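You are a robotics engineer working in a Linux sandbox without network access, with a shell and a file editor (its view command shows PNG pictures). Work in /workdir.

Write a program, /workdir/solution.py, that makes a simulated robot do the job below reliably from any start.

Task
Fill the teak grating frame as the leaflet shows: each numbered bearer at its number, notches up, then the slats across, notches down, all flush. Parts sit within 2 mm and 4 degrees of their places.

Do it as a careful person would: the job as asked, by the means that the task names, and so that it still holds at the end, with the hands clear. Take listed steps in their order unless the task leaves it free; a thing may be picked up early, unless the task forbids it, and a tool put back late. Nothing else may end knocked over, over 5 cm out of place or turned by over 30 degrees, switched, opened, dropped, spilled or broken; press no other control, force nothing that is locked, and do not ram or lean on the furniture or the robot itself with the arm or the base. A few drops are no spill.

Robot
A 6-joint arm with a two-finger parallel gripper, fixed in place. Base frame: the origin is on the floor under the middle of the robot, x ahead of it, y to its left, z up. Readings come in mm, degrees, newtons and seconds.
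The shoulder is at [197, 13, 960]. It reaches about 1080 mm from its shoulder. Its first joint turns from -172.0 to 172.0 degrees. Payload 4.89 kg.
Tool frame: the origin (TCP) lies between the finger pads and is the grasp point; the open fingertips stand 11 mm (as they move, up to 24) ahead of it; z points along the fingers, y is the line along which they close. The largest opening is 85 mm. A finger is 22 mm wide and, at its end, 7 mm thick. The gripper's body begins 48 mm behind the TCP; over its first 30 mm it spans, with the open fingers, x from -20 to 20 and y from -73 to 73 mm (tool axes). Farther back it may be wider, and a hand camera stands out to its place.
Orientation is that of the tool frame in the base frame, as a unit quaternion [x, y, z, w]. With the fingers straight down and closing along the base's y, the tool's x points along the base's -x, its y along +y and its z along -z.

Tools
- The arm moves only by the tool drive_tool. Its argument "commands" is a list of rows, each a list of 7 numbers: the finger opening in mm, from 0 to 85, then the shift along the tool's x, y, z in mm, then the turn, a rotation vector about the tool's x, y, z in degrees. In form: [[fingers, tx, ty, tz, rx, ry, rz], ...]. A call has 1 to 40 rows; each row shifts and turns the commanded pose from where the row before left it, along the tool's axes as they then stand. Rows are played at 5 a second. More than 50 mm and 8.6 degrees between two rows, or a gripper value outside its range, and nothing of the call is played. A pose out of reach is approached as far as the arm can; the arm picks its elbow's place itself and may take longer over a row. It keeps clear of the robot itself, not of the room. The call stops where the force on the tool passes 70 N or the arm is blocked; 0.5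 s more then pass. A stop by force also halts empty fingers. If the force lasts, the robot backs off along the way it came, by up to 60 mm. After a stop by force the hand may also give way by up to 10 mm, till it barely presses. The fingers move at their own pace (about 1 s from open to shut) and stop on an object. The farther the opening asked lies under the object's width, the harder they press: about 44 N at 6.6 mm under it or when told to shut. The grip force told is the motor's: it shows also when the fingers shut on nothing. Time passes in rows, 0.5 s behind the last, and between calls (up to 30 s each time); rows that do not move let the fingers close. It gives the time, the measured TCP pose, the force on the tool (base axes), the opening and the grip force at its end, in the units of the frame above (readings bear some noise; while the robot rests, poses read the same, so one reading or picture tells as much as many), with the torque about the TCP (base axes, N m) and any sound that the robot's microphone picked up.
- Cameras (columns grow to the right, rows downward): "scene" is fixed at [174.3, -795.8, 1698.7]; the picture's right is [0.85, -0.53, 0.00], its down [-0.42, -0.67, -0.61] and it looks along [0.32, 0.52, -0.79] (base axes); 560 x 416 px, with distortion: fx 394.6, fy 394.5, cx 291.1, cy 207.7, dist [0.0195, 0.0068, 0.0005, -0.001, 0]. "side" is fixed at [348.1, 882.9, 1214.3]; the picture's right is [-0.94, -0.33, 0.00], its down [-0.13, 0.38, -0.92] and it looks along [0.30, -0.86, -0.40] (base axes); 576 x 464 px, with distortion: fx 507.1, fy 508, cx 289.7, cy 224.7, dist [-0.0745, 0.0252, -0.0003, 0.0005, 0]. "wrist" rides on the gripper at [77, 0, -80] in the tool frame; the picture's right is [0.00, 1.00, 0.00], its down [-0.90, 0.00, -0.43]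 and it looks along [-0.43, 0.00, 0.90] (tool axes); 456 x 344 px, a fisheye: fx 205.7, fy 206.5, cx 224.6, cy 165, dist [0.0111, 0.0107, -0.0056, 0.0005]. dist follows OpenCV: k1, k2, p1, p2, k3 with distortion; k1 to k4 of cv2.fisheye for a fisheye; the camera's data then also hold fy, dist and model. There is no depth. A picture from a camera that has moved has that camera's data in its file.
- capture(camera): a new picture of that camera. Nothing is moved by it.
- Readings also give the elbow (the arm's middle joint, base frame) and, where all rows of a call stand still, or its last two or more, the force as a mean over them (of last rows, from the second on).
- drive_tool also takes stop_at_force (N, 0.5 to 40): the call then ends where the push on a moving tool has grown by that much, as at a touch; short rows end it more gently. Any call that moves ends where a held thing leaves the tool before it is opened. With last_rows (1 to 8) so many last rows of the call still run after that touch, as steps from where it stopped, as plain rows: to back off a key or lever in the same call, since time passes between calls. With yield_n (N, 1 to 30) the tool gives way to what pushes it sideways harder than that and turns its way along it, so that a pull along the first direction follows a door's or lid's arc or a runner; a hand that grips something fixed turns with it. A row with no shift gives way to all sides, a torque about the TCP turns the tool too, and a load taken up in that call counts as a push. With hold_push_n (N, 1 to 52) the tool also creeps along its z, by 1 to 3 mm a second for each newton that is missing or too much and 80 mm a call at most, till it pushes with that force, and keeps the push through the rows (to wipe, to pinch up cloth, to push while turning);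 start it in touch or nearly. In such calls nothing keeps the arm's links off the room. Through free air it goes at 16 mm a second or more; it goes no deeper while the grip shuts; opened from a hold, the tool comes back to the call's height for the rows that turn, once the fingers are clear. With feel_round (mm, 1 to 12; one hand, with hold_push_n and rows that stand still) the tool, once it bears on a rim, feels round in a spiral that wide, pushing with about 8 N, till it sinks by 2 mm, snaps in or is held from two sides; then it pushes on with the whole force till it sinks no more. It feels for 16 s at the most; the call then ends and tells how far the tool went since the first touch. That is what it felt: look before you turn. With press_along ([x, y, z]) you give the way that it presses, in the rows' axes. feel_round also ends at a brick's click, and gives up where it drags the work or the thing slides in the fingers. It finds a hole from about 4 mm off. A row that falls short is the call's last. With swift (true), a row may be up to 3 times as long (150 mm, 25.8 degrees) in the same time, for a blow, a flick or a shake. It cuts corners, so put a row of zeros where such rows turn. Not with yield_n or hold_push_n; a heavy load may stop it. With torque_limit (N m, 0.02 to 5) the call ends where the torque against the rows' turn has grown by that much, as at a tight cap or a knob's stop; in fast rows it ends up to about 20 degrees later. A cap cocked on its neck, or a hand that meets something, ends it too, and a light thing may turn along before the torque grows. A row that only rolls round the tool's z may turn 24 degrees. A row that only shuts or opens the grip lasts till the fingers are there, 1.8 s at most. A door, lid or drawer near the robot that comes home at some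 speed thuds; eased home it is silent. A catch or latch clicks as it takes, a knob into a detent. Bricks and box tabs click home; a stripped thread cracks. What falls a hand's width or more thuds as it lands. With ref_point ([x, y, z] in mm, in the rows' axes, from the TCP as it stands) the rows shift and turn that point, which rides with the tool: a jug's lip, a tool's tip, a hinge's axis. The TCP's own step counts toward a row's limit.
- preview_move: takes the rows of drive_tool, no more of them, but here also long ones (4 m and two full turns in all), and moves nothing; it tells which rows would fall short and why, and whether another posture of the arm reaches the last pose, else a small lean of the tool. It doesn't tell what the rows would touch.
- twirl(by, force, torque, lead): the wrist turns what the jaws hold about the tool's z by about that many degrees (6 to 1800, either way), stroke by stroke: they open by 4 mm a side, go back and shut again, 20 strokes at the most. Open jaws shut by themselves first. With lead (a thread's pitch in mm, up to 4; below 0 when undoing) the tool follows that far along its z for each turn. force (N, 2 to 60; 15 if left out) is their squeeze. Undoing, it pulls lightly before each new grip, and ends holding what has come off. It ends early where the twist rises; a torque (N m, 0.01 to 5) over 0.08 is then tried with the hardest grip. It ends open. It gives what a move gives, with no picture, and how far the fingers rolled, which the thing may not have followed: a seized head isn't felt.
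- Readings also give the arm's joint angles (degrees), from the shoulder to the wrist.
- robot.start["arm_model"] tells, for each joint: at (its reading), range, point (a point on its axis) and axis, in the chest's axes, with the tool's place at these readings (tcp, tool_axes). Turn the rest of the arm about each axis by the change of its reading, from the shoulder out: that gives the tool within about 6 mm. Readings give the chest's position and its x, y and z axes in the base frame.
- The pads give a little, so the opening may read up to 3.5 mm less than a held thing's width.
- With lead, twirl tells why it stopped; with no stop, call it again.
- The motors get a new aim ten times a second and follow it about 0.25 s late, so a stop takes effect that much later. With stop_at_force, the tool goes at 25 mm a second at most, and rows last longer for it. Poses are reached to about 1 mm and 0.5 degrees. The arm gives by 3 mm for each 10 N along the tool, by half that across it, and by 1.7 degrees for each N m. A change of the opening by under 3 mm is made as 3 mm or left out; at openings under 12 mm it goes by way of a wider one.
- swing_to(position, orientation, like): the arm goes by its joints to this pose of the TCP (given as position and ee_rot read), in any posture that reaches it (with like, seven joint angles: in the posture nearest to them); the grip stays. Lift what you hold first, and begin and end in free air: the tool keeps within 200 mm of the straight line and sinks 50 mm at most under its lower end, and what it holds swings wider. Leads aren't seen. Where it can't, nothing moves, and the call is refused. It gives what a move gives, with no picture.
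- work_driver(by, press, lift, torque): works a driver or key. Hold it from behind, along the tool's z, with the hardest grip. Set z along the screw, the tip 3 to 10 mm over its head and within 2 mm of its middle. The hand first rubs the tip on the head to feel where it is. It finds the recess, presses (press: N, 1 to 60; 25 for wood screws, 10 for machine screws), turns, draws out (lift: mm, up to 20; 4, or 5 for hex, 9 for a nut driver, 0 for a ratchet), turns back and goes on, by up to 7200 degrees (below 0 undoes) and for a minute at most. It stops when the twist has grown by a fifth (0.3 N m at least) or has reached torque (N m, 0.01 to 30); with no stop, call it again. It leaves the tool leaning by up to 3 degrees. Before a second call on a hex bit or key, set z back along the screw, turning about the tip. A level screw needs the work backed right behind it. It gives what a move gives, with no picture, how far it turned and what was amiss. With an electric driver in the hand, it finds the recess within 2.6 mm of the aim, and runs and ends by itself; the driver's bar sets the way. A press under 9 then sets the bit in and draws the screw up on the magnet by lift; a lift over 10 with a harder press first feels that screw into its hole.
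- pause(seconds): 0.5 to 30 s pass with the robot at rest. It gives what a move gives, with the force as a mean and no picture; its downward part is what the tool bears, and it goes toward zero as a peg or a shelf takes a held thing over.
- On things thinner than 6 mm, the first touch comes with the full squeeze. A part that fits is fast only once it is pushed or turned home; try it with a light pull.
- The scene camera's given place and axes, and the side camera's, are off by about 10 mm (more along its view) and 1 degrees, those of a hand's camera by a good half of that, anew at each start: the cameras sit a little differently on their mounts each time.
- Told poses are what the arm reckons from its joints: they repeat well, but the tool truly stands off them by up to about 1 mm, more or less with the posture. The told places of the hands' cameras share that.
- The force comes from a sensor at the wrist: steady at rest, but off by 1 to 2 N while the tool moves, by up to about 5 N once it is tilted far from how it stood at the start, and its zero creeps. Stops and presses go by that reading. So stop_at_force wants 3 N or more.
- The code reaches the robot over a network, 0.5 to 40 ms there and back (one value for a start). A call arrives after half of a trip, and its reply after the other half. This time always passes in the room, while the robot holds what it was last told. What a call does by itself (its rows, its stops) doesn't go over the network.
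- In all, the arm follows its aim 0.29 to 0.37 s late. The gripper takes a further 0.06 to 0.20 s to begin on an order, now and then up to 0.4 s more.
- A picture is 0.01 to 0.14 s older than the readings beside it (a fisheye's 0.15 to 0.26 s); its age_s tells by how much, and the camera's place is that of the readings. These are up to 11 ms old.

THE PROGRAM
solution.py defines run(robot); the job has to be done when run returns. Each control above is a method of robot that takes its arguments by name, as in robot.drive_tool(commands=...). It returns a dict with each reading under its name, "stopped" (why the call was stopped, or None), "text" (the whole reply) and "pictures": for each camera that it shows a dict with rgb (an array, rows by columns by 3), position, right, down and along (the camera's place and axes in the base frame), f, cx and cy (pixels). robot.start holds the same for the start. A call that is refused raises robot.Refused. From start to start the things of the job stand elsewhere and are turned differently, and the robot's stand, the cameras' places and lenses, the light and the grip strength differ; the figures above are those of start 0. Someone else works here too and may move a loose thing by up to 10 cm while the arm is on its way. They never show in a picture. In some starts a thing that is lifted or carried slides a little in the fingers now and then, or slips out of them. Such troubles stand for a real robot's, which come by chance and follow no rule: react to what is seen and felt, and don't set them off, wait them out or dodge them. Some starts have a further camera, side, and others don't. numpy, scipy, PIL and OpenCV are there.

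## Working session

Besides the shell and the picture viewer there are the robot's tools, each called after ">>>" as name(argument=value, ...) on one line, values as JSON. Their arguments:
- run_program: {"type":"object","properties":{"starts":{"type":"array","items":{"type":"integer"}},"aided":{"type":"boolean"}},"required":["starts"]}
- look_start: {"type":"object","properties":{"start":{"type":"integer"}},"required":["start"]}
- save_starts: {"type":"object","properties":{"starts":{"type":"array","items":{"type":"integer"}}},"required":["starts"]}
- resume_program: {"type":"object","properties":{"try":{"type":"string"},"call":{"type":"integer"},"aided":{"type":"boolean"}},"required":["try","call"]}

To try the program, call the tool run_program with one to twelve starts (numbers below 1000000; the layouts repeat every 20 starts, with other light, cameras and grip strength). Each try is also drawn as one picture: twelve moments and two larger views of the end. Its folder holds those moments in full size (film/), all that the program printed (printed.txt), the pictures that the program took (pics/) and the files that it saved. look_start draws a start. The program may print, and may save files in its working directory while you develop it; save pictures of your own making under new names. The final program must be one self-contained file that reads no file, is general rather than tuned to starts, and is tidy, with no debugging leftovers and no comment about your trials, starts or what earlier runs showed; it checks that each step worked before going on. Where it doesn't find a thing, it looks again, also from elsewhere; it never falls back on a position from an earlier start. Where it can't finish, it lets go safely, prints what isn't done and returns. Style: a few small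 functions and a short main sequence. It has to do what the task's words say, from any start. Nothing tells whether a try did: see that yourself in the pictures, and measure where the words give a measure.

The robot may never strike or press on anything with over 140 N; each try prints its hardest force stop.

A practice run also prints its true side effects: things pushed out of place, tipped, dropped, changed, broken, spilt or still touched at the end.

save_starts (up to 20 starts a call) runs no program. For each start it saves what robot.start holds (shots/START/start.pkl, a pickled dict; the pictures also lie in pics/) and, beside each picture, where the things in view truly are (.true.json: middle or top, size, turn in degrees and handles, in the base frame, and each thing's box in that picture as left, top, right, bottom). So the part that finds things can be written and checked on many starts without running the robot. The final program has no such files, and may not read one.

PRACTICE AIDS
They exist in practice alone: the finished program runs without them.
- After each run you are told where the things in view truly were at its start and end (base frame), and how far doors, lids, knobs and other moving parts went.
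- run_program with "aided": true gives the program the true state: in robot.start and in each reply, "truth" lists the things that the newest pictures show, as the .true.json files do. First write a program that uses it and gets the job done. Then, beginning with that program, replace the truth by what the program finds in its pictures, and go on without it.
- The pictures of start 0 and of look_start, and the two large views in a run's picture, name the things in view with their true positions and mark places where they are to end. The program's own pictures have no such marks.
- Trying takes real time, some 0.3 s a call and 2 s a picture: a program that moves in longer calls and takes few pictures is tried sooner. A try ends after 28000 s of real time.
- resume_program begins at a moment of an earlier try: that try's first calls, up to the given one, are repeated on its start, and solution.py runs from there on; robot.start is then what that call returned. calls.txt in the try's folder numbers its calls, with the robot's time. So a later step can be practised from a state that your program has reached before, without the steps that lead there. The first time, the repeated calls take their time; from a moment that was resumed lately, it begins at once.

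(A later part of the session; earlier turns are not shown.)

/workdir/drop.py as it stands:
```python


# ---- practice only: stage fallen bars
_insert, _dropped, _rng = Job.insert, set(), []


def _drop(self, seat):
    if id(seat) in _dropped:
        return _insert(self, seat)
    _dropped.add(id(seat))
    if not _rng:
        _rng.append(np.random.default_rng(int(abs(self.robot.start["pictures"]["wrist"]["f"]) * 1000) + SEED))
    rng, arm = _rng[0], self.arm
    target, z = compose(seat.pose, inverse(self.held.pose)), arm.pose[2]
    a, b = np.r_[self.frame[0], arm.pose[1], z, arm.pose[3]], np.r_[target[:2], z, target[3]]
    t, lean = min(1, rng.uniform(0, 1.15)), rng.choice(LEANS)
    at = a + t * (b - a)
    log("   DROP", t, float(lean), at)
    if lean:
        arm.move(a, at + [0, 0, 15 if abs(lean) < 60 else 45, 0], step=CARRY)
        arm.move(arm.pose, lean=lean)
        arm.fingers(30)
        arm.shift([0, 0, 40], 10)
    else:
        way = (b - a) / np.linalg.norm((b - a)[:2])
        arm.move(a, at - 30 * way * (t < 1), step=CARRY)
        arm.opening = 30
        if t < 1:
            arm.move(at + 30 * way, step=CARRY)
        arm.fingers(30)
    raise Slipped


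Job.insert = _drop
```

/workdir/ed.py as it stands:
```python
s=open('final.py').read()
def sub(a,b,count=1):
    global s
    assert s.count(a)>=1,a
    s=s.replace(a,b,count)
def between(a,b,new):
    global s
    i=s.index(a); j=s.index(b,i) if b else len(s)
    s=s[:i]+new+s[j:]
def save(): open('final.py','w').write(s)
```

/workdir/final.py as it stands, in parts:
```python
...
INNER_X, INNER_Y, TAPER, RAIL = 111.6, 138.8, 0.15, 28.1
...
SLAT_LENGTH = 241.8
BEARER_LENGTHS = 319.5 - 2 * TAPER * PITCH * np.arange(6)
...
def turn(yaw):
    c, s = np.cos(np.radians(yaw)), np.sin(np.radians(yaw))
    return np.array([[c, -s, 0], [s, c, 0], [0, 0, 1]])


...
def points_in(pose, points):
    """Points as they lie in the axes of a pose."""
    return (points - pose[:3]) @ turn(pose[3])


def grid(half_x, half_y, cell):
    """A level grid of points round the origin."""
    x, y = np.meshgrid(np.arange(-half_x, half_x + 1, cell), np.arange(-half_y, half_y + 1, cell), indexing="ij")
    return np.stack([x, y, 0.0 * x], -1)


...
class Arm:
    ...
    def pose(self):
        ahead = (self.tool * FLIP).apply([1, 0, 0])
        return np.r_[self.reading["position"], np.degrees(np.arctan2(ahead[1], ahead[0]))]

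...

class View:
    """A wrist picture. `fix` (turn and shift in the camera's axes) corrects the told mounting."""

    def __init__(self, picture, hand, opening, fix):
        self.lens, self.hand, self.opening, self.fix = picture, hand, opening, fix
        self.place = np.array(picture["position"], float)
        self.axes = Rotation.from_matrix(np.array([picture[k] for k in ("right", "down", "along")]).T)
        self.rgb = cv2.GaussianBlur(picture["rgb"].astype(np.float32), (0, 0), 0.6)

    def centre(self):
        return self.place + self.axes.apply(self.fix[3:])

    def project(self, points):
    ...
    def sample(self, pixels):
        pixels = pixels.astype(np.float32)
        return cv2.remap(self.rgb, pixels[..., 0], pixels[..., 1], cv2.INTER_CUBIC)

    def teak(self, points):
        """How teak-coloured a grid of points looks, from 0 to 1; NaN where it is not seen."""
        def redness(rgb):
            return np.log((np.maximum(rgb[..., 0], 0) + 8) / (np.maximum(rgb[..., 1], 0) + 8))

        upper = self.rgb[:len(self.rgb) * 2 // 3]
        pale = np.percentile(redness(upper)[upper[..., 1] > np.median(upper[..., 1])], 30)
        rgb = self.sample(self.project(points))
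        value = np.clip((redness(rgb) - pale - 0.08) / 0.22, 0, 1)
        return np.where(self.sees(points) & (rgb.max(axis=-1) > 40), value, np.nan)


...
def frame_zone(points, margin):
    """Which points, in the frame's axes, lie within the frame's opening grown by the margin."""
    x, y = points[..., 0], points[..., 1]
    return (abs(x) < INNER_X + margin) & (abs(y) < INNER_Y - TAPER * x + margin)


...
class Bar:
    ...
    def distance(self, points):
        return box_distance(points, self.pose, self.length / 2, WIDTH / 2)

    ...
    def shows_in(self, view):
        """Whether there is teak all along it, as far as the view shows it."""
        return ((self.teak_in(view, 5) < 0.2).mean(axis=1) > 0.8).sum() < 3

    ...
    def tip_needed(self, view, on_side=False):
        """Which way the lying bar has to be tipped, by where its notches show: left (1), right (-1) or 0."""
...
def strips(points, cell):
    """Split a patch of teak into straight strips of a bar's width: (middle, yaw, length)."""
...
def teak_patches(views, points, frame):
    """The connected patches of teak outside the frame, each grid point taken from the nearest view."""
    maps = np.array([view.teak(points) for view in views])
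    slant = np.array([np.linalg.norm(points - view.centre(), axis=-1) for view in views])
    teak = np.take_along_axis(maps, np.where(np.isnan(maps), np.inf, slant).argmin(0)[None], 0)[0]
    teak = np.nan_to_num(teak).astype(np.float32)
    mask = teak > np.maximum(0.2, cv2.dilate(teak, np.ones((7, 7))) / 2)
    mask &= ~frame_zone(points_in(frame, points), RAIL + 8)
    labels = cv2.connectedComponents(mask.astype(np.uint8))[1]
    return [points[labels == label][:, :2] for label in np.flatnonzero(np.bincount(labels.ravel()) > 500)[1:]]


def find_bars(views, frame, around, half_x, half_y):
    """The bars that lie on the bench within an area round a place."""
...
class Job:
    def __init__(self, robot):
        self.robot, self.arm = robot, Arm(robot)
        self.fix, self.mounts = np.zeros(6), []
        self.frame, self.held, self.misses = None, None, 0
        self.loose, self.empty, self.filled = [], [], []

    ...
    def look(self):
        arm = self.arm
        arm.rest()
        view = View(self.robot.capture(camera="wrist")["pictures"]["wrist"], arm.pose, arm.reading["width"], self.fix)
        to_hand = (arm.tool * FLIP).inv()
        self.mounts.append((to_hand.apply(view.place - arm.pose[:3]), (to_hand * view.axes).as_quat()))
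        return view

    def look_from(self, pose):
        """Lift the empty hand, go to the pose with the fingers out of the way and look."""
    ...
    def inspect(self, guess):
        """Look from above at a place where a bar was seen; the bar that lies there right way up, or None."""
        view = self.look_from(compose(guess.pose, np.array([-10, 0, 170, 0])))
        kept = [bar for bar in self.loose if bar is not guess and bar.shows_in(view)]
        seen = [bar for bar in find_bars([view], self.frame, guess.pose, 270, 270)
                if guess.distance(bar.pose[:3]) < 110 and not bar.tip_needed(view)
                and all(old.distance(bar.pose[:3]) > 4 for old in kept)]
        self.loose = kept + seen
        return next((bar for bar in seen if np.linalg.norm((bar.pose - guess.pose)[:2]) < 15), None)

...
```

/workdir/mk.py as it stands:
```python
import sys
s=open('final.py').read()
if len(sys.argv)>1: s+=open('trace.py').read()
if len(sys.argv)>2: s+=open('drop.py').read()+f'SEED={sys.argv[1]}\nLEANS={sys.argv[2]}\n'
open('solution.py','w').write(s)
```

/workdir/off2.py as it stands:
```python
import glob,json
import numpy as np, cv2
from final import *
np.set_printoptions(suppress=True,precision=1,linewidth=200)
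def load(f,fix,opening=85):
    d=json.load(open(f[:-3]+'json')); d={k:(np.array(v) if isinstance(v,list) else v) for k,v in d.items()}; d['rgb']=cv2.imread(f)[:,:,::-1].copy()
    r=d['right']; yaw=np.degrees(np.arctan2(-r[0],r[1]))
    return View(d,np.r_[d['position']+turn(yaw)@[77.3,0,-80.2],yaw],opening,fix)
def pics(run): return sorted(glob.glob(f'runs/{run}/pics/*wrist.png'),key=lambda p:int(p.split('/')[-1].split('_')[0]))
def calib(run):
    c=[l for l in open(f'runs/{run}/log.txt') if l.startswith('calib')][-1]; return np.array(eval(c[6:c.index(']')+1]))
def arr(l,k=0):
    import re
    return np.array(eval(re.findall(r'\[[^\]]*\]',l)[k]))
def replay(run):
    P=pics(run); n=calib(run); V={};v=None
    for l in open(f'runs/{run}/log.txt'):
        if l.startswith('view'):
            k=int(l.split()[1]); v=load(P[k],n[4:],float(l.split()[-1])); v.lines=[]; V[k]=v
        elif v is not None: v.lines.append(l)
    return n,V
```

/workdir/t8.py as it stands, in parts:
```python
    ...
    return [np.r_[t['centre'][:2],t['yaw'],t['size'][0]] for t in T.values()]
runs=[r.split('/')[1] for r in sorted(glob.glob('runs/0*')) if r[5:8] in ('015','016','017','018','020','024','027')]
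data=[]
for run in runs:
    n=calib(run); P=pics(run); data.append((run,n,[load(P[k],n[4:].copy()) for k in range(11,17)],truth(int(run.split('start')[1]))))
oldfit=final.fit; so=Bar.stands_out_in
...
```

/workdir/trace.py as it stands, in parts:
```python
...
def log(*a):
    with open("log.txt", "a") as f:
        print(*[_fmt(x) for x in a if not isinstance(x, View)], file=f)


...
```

View /workdir/v/j.png

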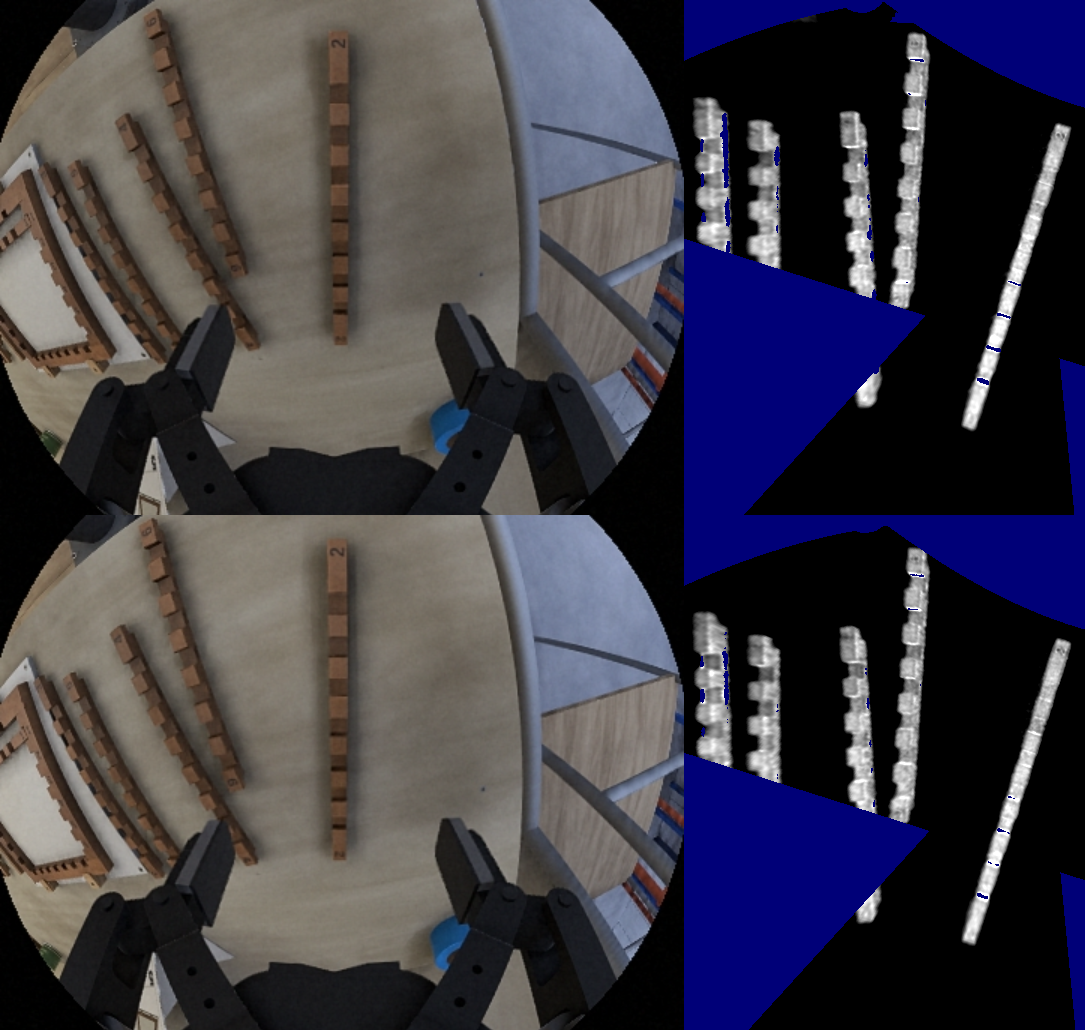

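```bash
cd /workdir; python3 - <<'EOF'
from ed import *
sub('''    labels = cv2.connectedComponents(mask.astype(np.uint8))[1]
''','''    # The dark walls of the notches must not cut a bar in two.
    labels = mask * cv2.connectedComponents(cv2.dilate(mask.astype(np.uint8), np.ones((5, 5))))[1]
''')
sub('''        kept = [bar for bar in self.loose if bar is not guess and bar.shows_in(view)]
        seen = [bar for bar in find_bars([view], self.frame, guess.pose, 270, 270)
                if guess.distance(bar.pose[:3]) < 110 and not bar.tip_needed(view)
                and all(old.distance(bar.pose[:3]) > 4 for old in kept)]
''','''
        def near(bar):
            return guess.distance(bar.pose[:3]) < 110

        kept = [bar for bar in self.loose if bar is not guess and (not near(bar) or bar.shows_in(view))]
        seen = [bar for bar in find_bars([view], self.frame, guess.pose, 270, 270)
                if near(bar) and not bar.tip_needed(view) and all(old.distance(bar.pose[:3]) > 4 for old in kept)]
''')
save()
EOF
sed -i "s/'024','027')/'024','027','029')/" t8.py; python3 t8.py '[(2,1.5)]'
cat > t9.py <<'EOF'
from off2 import *
runs=[r.split('/')[1] for r in sorted(glob.glob('runs/0*')) if r[5:8] in ('015','017','020','024','027','029')]
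NOM=np.r_[SLAT_LENGTH,BEARER_LENGTHS]
for run in runs:
    n,V=replay(run); R=[];bad=[]
    for k,v in V.items():
        ins=[l for l in v.lines if l.startswith('   inspect')]
        if not ins: continue
        g=arr(ins[0])
        B=[b for b in find_bars([v],n[:4],g,270,270) if np.linalg.norm((b.pose-g)[:2])<15 and not b.tip_needed(v)]
        if not B: bad.append(k)
        for b in B[:1]: R.append(b.length-NOM[np.argmin(abs(NOM-b.length))])
    print(run,len(R),'%.1f %.1f'%(min(R),max(R)),bad,flush=True)
EOF
python3 t9.py
```

```text
(2, 1.5) miss [('020_start18', np.float64(309.0)), ('027_start4', np.float64(309.0)), ('029_start4', np.float64(309.0))] extra 0 rms [1.2 0.7 0.3 1.7] max [10.2  2.2  0.8 16.3] mean len -0.5 n>4 0
015_start10 14 -2.4 0.5 [23]
015_start12 15 -3.6 0.5 []
015_start13 13 -2.1 0.5 []
015_start14 23 -2.8 0.5 [62, 102]
015_start15 14 -1.3 0.8 []
015_start16 15 -2.1 0.4 [27]
015_start17 15 -1.8 -0.1 []
015_start18 13 -2.1 0.3 []
017_start10 15 -2.4 0.6 []
017_start12 15 -1.7 0.9 []
020_start13 27 -2.4 0.4 [35]
020_start18 25 -1.9 0.5 [25]
024_start19 26 -2.2 0.3 []
024_start6 20 -3.1 1.0 [25]
027_start11 23 -1.1 1.2 []
027_start4 27 -3.1 0.9 [47, 54]
029_start11 27 -1.9 0.7 []
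029_start4 30 -2.4 0.6 []
029_start6 26 -2.9 0.4 []
```

```bash
cd /workdir; for x in 015_start10:23 015_start16:27 020_start13:35 020_start18:25 024_start6:25 027_start4:47 027_start4:54; do r=${x%:*}; k=${x#*:}; awk -v k=$k '$1=="view"{p=($2==k)} p && /inspect/' runs/$r/log.txt | cut -c1-200; done; cat > t11.py <<'EOF'
from off2 import *
ims=[]
for run in ['020_start18','029_start4']:
    n=calib(run); P=pics(run); V=[load(P[k],n[4:]) for k in range(11,17)]
    pts=grid(480,800,1.5)+[*n[:2],n[2]-18]
    im=np.zeros((641,1067,3),np.uint8); rng=np.random.default_rng(1)
    for p in teak_patches(V,pts,n[:4]):
        ij=np.round((p-pts[0,0,:2])/1.5).astype(int); im[ij[:,0],ij[:,1]]=rng.integers(80,255,3)
        for m,yaw,L in strips(p,1.5):
            q=np.array([(m+s*L/2*turn(yaw)[:2,0]-pts[0,0,:2])[::-1]/1.5 for s in(-1,1)]).astype(np.int32); cv2.polylines(im,[q],False,(0,0,255),1)
    ims.append(im)
cv2.imwrite('v/j.png',np.vstack(ims))
EOF
python3 t11.py
```

```text
   inspect [768.71, 487.01, 758.0, -8.92] 309.3 1 [727.29, 477.77, 758.0, -9.33, 273.89]
   inspect [685.91, 339.55, 758.2, -0.81] 299.1 2 [736.66, 328.64, 758.2, -1.06, 298.38]
   inspect [635.6, 398.5, 757.9, 0.0] 319.5 2 [652.32, 400.03, 758.0, 0.1, 309.02]
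   inspect [668.0, 359.7, 757.9, 0.0] 319.5 1 [736.21, 364.21, 757.9, -0.09, 319.14]
   inspect [629.5, 264.2, 757.3, 0.0] 319.5 1 [700.5, 274.75, 757.5, 0.38, 318.91]
   inspect [706.2, 322.1, 757.0, 0.0] 309.3 -> None 13
   inspect [693.29, 292.79, 757.4, 1.09] 306.14 -> [693.3, 292.6, 757.4, 1.1, 306.3] 13Traceback (most recent call last):
  File "/workdir/t11.py", line 8, in <module>
    ij=np.round((p-pts[0,0,:2])/1.5).astype(int); im[ij[:,0],ij[:,1]]=rng.integers(80,255,3)
                                                  ~~^^^^^^^^^^^^^^^^^
IndexError: index 1067 is out of bounds for axis 1 with size 1067
```

View /workdir/v/j.png

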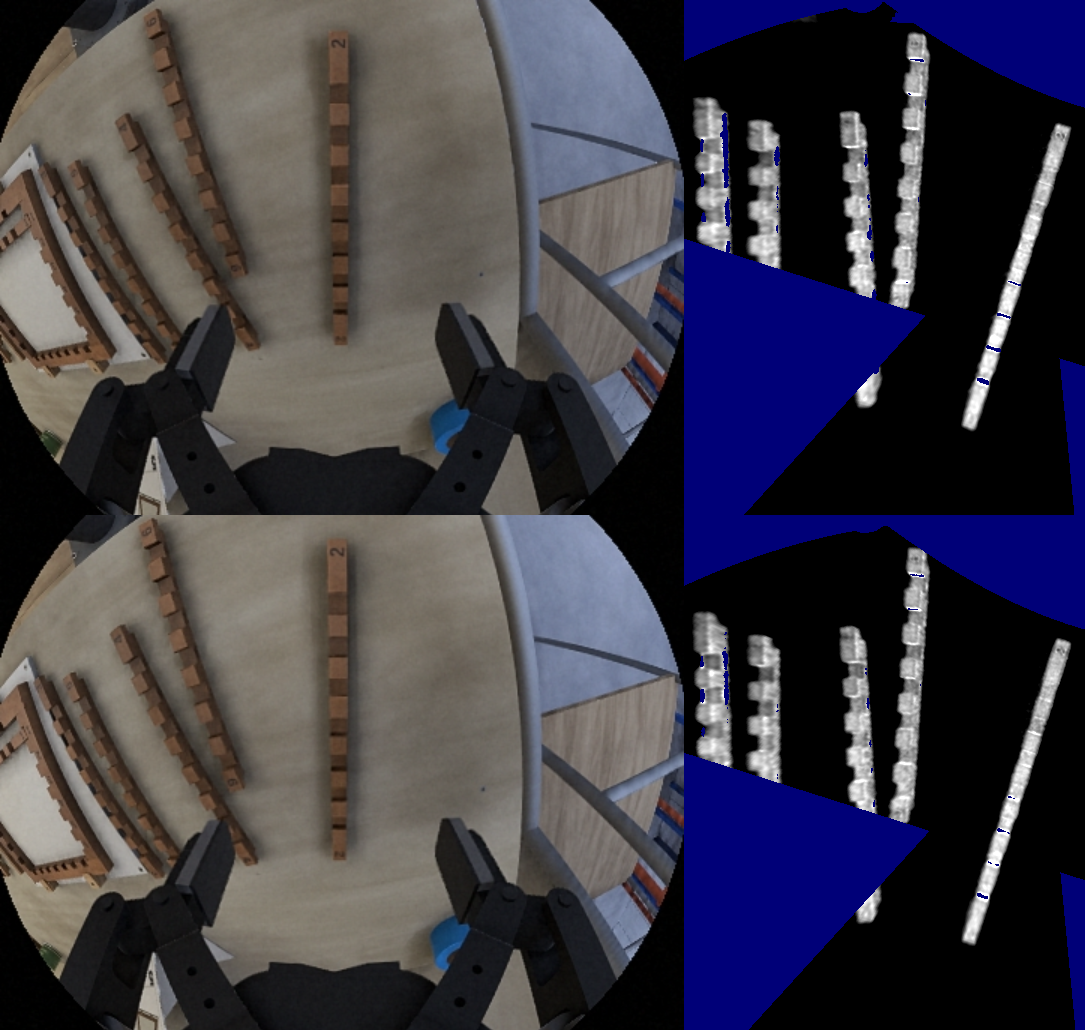

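```bash
cd /workdir; sed -i 's/(641,1067,3)/(643,1070,3)/' t11.py; python3 t11.py
```

```text
(no output)
```

View /workdir/v/j.png

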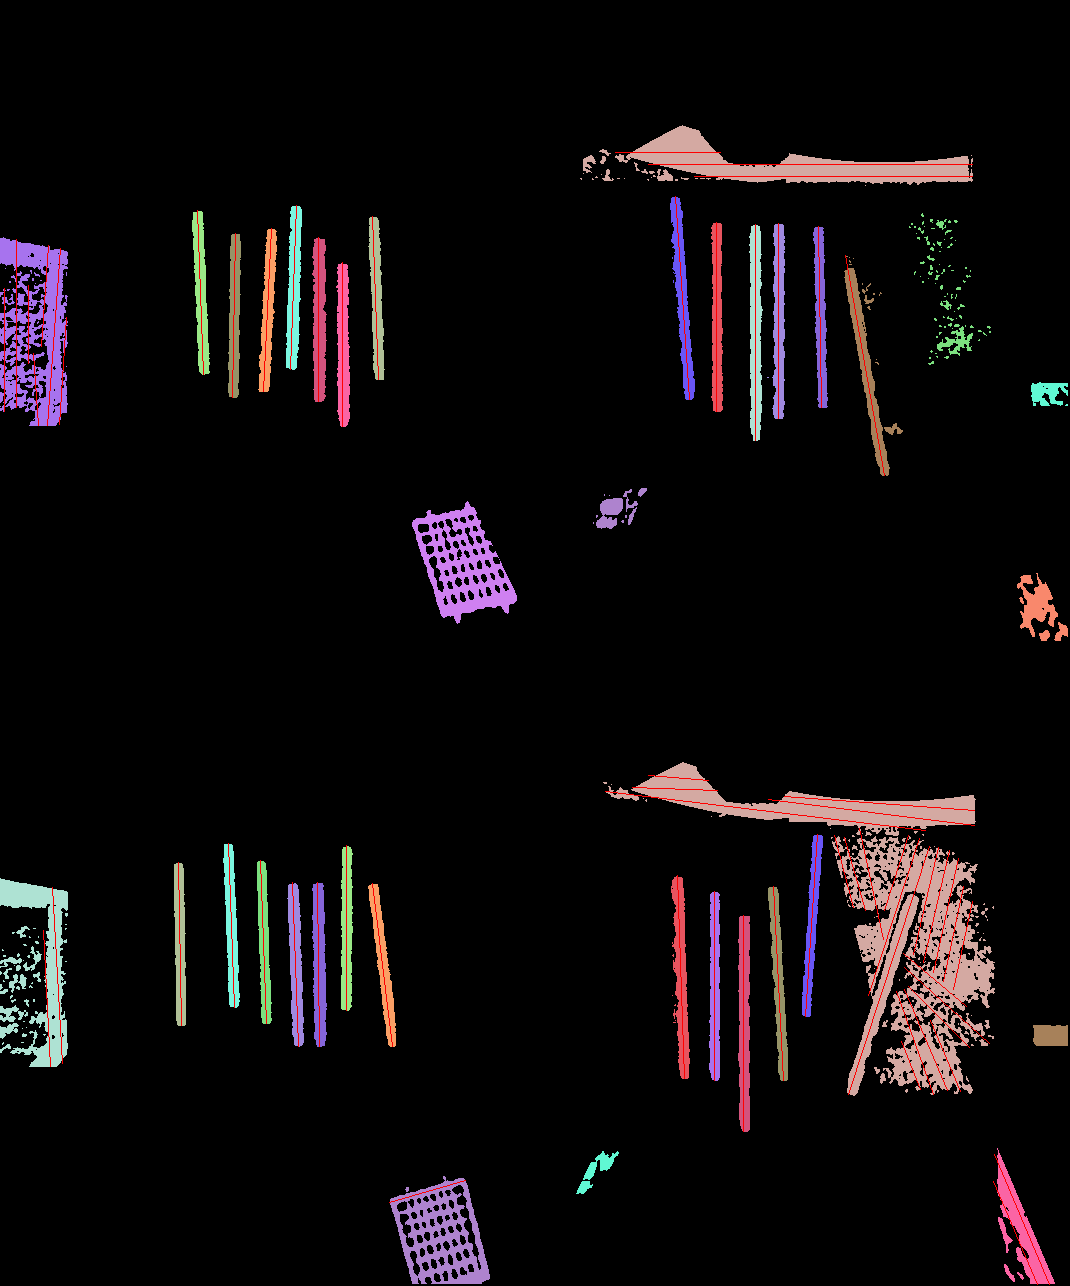

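```bash
cd /workdir; python3 - <<'EOF'
from ed import *
between('''    teak = np.nan_to_num(teak).astype(np.float32)
    mask =''','''    return [points[labels''','''    unseen, teak = np.isnan(teak), np.nan_to_num(teak).astype(np.float32)
    mask = teak > np.maximum(0.2, cv2.dilate(teak, np.ones((7, 7))) / 2)
    mask &= ~frame_zone(points_in(frame, points), RAIL + 8)
    # The walls of the notches can be too dark to show a colour; they must not cut a bar in two.
    bridges = unseen & (cv2.dilate(mask.astype(np.uint8), np.ones((5, 5))) > 0)
    labels = mask * cv2.connectedComponents((mask | bridges).astype(np.uint8))[1]
''')
save()
EOF
python3 t8.py '[(2,1.5)]'; cat > t12.py <<'EOF'
from off2 import *
np.set_printoptions(precision=2)
def redness(rgb): return np.log((np.maximum(rgb[..., 0], 0) + 8) / (np.maximum(rgb[..., 1], 0) + 8))
runs=[r.split('/')[1] for r in sorted(glob.glob('runs/0*')) if r[5:8] in ('015','024','029')]
for run in runs:
    n,V=replay(run); P=[]
    for k,v in V.items():
        u=v.rgb[:len(v.rgb)*2//3]; P.append(np.percentile(redness(u)[u[...,1]>np.median(u[...,1])],30))
    P=np.array(P)
    b=[np.median(redness(V[k].sample(V[k].project(grid(100,25,5)+[n[0],n[1]+y,740])))) for k,y in ((11,640),(12,640),(15,-620),(16,-620))]
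    f=[np.median(redness(V[k].sample(V[k].project(grid(5,100,5)+[n[0]-126,n[1],767])))) for k in (2,13,14)]
    print(run,'pale 1,2',P[:2],'survey',P[10:16],'all',np.percentile(P,[5,50,95]),'bench',np.array(b),'frame',np.array(f))
EOF
python3 t12.py
```

```text
(2, 1.5) miss [('029_start4', np.float64(309.0))] extra 1 rms [0.9 0.7 0.3 1.1] max [2.7 2.7 0.8 6.2] mean len -0.7 n>4 0
015_start10 pale 1,2 [-0.01 -0.02] survey [-0.05 -0.02 -0.02  0.02  0.02  0.03] all [-0.02  0.02  0.02] bench [0.03 0.03 0.04 0.04] frame [0.26 0.25 0.25]
015_start12 pale 1,2 [0.02 0.01] survey [-0.07  0.    0.01  0.04  0.05  0.06] all [0.   0.03 0.06] bench [0.04 0.04 0.07 0.07] frame [0.29 0.27 0.29]
015_start13 pale 1,2 [-0.01 -0.01] survey [-0.07 -0.02 -0.01  0.02  0.04  0.04] all [-0.02  0.01  0.04] bench [0.02 0.02 0.05 0.05] frame [0.28 0.27 0.24]
015_start14 pale 1,2 [-0.02 -0.04] survey [-0.09 -0.04 -0.04 -0.01  0.    0.01] all [-0.05 -0.01  0.01] bench [-0.   -0.    0.05  0.05] frame [0.25 0.25 0.22]
015_start15 pale 1,2 [-0.02 -0.03] survey [-0.03 -0.02 -0.02  0.    0.02  0.02] all [-0.03 -0.    0.02] bench [0.01 0.01 0.03 0.03] frame [0.23 0.21 0.26]
015_start16 pale 1,2 [-0.03 -0.04] survey [-0.12 -0.04 -0.04 -0.01 -0.    0.  ] all [-0.05 -0.02  0.  ] bench [-0.01 -0.01  0.01  0.01] frame [0.21 0.19 0.24]
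015_start17 pale 1,2 [-0.01 -0.01] survey [-0.02 -0.01 -0.01  0.02  0.03  0.03] all [-0.01  0.02  0.03] bench [0.04 0.04 0.04 0.05] frame [0.25 0.23 0.27]
015_start18 pale 1,2 [0.01 0.  ] survey [-0.08 -0.    0.    0.03  0.04  0.05] all [-0.01  0.02  0.05] bench [0.04 0.04 0.06 0.06] frame [0.28 0.26 0.28]
024_start19 pale 1,2 [0.05 0.05] survey [-0.02  0.04  0.04  0.07  0.09  0.09] all [0.04 0.06 0.09] bench [0.08 0.08 0.13 0.13] frame [0.32 0.31 0.31]
024_start6 pale 1,2 [0.11 0.11] survey [0.08 0.11 0.11 0.13 0.15 0.15] all [0.11 0.15 0.15] bench [0.16 0.16 0.17 0.17] frame [0.4  0.39 0.38]
029_start11 pale 1,2 [-0.01 -0.02] survey [-0.07 -0.02 -0.02  0.01  0.02  0.02] all [-0.02  0.01  0.02] bench [0.03 0.03 0.02 0.02] frame [0.25 0.23 0.25]
029_start4 pale 1,2 [0.03 0.02] survey [-0.07  0.01  0.02  0.05  0.06  0.06] all [0.01 0.04 0.06] bench [0.06 0.06 0.07 0.07] frame [0.29 0.27 0.3 ]
029_start6 pale 1,2 [0.11 0.11] survey [0.08 0.11 0.11 0.14 0.15 0.15] all [0.11 0.14 0.15] bench [0.16 0.16 0.17 0.17] frame [0.4  0.39 0.37]
```

```bash
cd /workdir; python3 - <<'EOF'
from ed import *
sub('''class View:
''','''def redness(rgb):
    return np.log((np.maximum(rgb[..., 0], 0) + 8) / (np.maximum(rgb[..., 1], 0) + 8))


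class View:
''')
sub('''(0, 0), 0.6)

''','''(0, 0), 0.6)
        upper = self.rgb[:len(self.rgb) * 2 // 3]
        self.pale = np.percentile(redness(upper)[upper[..., 1] > np.median(upper[..., 1])], 30)

''')
sub('''    """A wrist picture. `fix` (turn and shift in the camera's axes) corrects the told mounting."""''',
'''    """A wrist picture. `fix` (turn and shift in the camera's axes) corrects the told mounting,
    and `pale` is the redness of the bare bench in this light."""''')
between('''        def redness(rgb):''','''        rgb = self.sample(self.project(points))
        value''','')
sub("redness(rgb) - pale - 0.08","redness(rgb) - self.pale - 0.08")
sub("self.fix, self.mounts = np.zeros(6), []","self.fix, self.mounts, self.pales = np.zeros(6), [], []")
sub('''(to_hand * view.axes).as_quat()))
''','''(to_hand * view.axes).as_quat()))
        self.pales.append(view.pale)
        view.pale = np.median(self.pales)
''')
save()
s=open('off2.py').read()
s=s.replace("v.lines=[]; V[k]=v","v.lines=[]; V[k]=v; pales.append(v.pale); v.pale=np.median(pales)").replace("V={};v=None","V={};v=None;pales=[]")
open('off2.py','w').write(s)
s=open('t8.py').read()
s=s.replace("n=calib(run); P=pics(run); data.append((run,n,[load(P[k],n[4:].copy()) for k in range(11,17)]","n,W=replay(run); data.append((run,n,[W[k] for k in range(11,17)]")
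open('t8.py','w').write(s)
EOF
sed -n '/^class View/,/def centre/p;/def teak(self/,/^class Match/p' final.py; python3 t8.py '[(2,1.5)]'; python3 t9.py
```

```text
class View:
    """A wrist picture. `fix` (turn and shift in the camera's axes) corrects the told mounting,
    and `pale` is the redness of the bare bench in this light."""

    def __init__(self, picture, hand, opening, fix):
        self.lens, self.hand, self.opening, self.fix = picture, hand, opening, fix
        self.place = np.array(picture["position"], float)
        self.axes = Rotation.from_matrix(np.array([picture[k] for k in ("right", "down", "along")]).T)
        self.rgb = cv2.GaussianBlur(picture["rgb"].astype(np.float32), (0, 0), 0.6)
        upper = self.rgb[:len(self.rgb) * 2 // 3]
        self.pale = np.percentile(redness(upper)[upper[..., 1] > np.median(upper[..., 1])], 30)

    def centre(self):
    def teak(self, points):
        """How teak-coloured a grid of points looks, from 0 to 1; NaN where it is not seen."""
        rgb = self.sample(self.project(points))
        value = np.clip((redness(rgb) - self.pale - 0.08) / 0.22, 0, 1)
        return np.where(self.sees(points) & (rgb.max(axis=-1) > 40), value, np.nan)


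class Match:
(2, 1.5) miss [] extra 1 rms [1.  0.8 0.3 1.1] max [2.8 3.  0.8 6.2] mean len -0.6 n>4 0
015_start10 14 -2.4 0.5 [23]
015_start12 14 -3.5 0.5 [59]
015_start13 13 -2.1 0.5 []
015_start14 23 -2.0 0.6 [62, 102]
015_start15 14 -1.3 0.8 []
015_start16 15 -2.1 0.4 [27]
015_start17 15 -1.8 -0.1 []
015_start18 13 -2.1 0.3 []
017_start10 15 -2.5 0.6 []
017_start12 15 -1.7 0.9 []
020_start13 27 -2.4 0.7 [35]
020_start18 25 -1.9 0.5 [25]
024_start19 26 -2.2 0.4 []
024_start6 20 -3.1 1.0 [25]
027_start11 23 -1.1 1.2 []
027_start4 27 -3.1 1.0 [47, 54]
029_start11 27 -1.8 0.7 []
029_start4 30 -2.4 0.6 []
029_start6 26 -2.9 0.4 []
```

```bash
cd /workdir; cat > t13.py <<'EOF'
from off2 import *
import final
n,V=replay('015_start12'); v=V[59]; print([l[:150] for l in v.lines if 'inspect' in l], v.pale)
oldfit=final.fit
def spy(*a):
    r=oldfit(*a); print('    start',np.array(a[2]),'->',r[0],round(r[1],2)); return r
final.fit=spy
g=arr([l for l in v.lines if 'inspect' in l][0]); B=find_bars([v],n[:4],g,270,270); print([(b.pose,b.tip_needed(v)) for b in B])
im=cv2.resize(v.lens['rgb'][:,:,::-1],None,fx=1.5,fy=1.5)
pts=grid(257,200,1)+[*g[:2],748.4]
t=v.teak(pts); m=np.dstack([np.nan_to_num(t)*255]*3); m[np.isnan(t)]=(120,0,0)
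cv2.imwrite('v/j.png',np.hstack([im[:515],m.astype(np.uint8)]))
EOF
python3 t13.py
```

```text
['   inspect [628.85, -352.5, 758.4, -2.0] 241.8 1 [628.81, -352.7, 758.4, -2.06, 238.56]\n'] 0.029096644
    start [ 577.4 -601.9  758.4  -10.   204.2] -> [ 580.  -599.8  758.4   -7.   206.9] 0.37
    start [ 580.2 -586.7  758.4  -10.   201.6] -> [ 580.9 -586.7  758.4  -11.3  205.5] 0.49
    start [ 586.9 -452.3  758.4    1.   195.6] -> [ 586.  -450.7  758.4   -0.2  196. ] 0.87
    start [ 628.  -352.8  758.4   -2.   237.5] -> [ 628.4 -352.6  758.4   -2.   239.4] 0.6
    start [ 614.1 -513.1  758.4    8.   142.4] -> [ 614.2 -515.6  758.4    8.1  142.5] 0.31
[(array([ 586. , -450.7,  758.4,   -0.2]), 0)]
```

View /workdir/v/j.png

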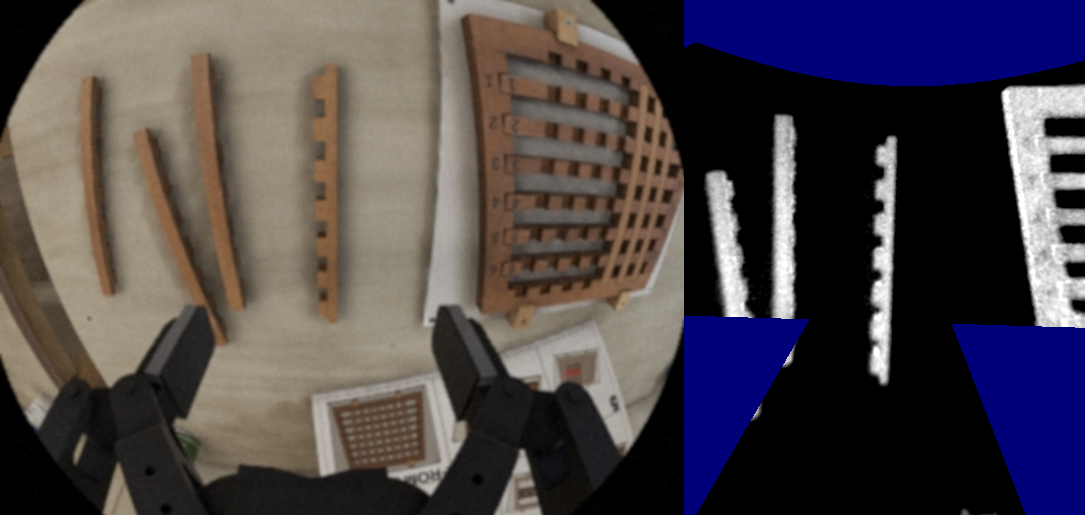

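```bash
cd /workdir; python3 mk.py; cmp final.py solution.py; awk 'length>120' solution.py; grep -n "log(\|open(" solution.py; python3 -c "import solution"
```

```text
200:    return np.log((np.maximum(rgb[..., 0], 0) + 8) / (np.maximum(rgb[..., 1], 0) + 8))
452:        shade = np.log(np.maximum(colours, 8))
```

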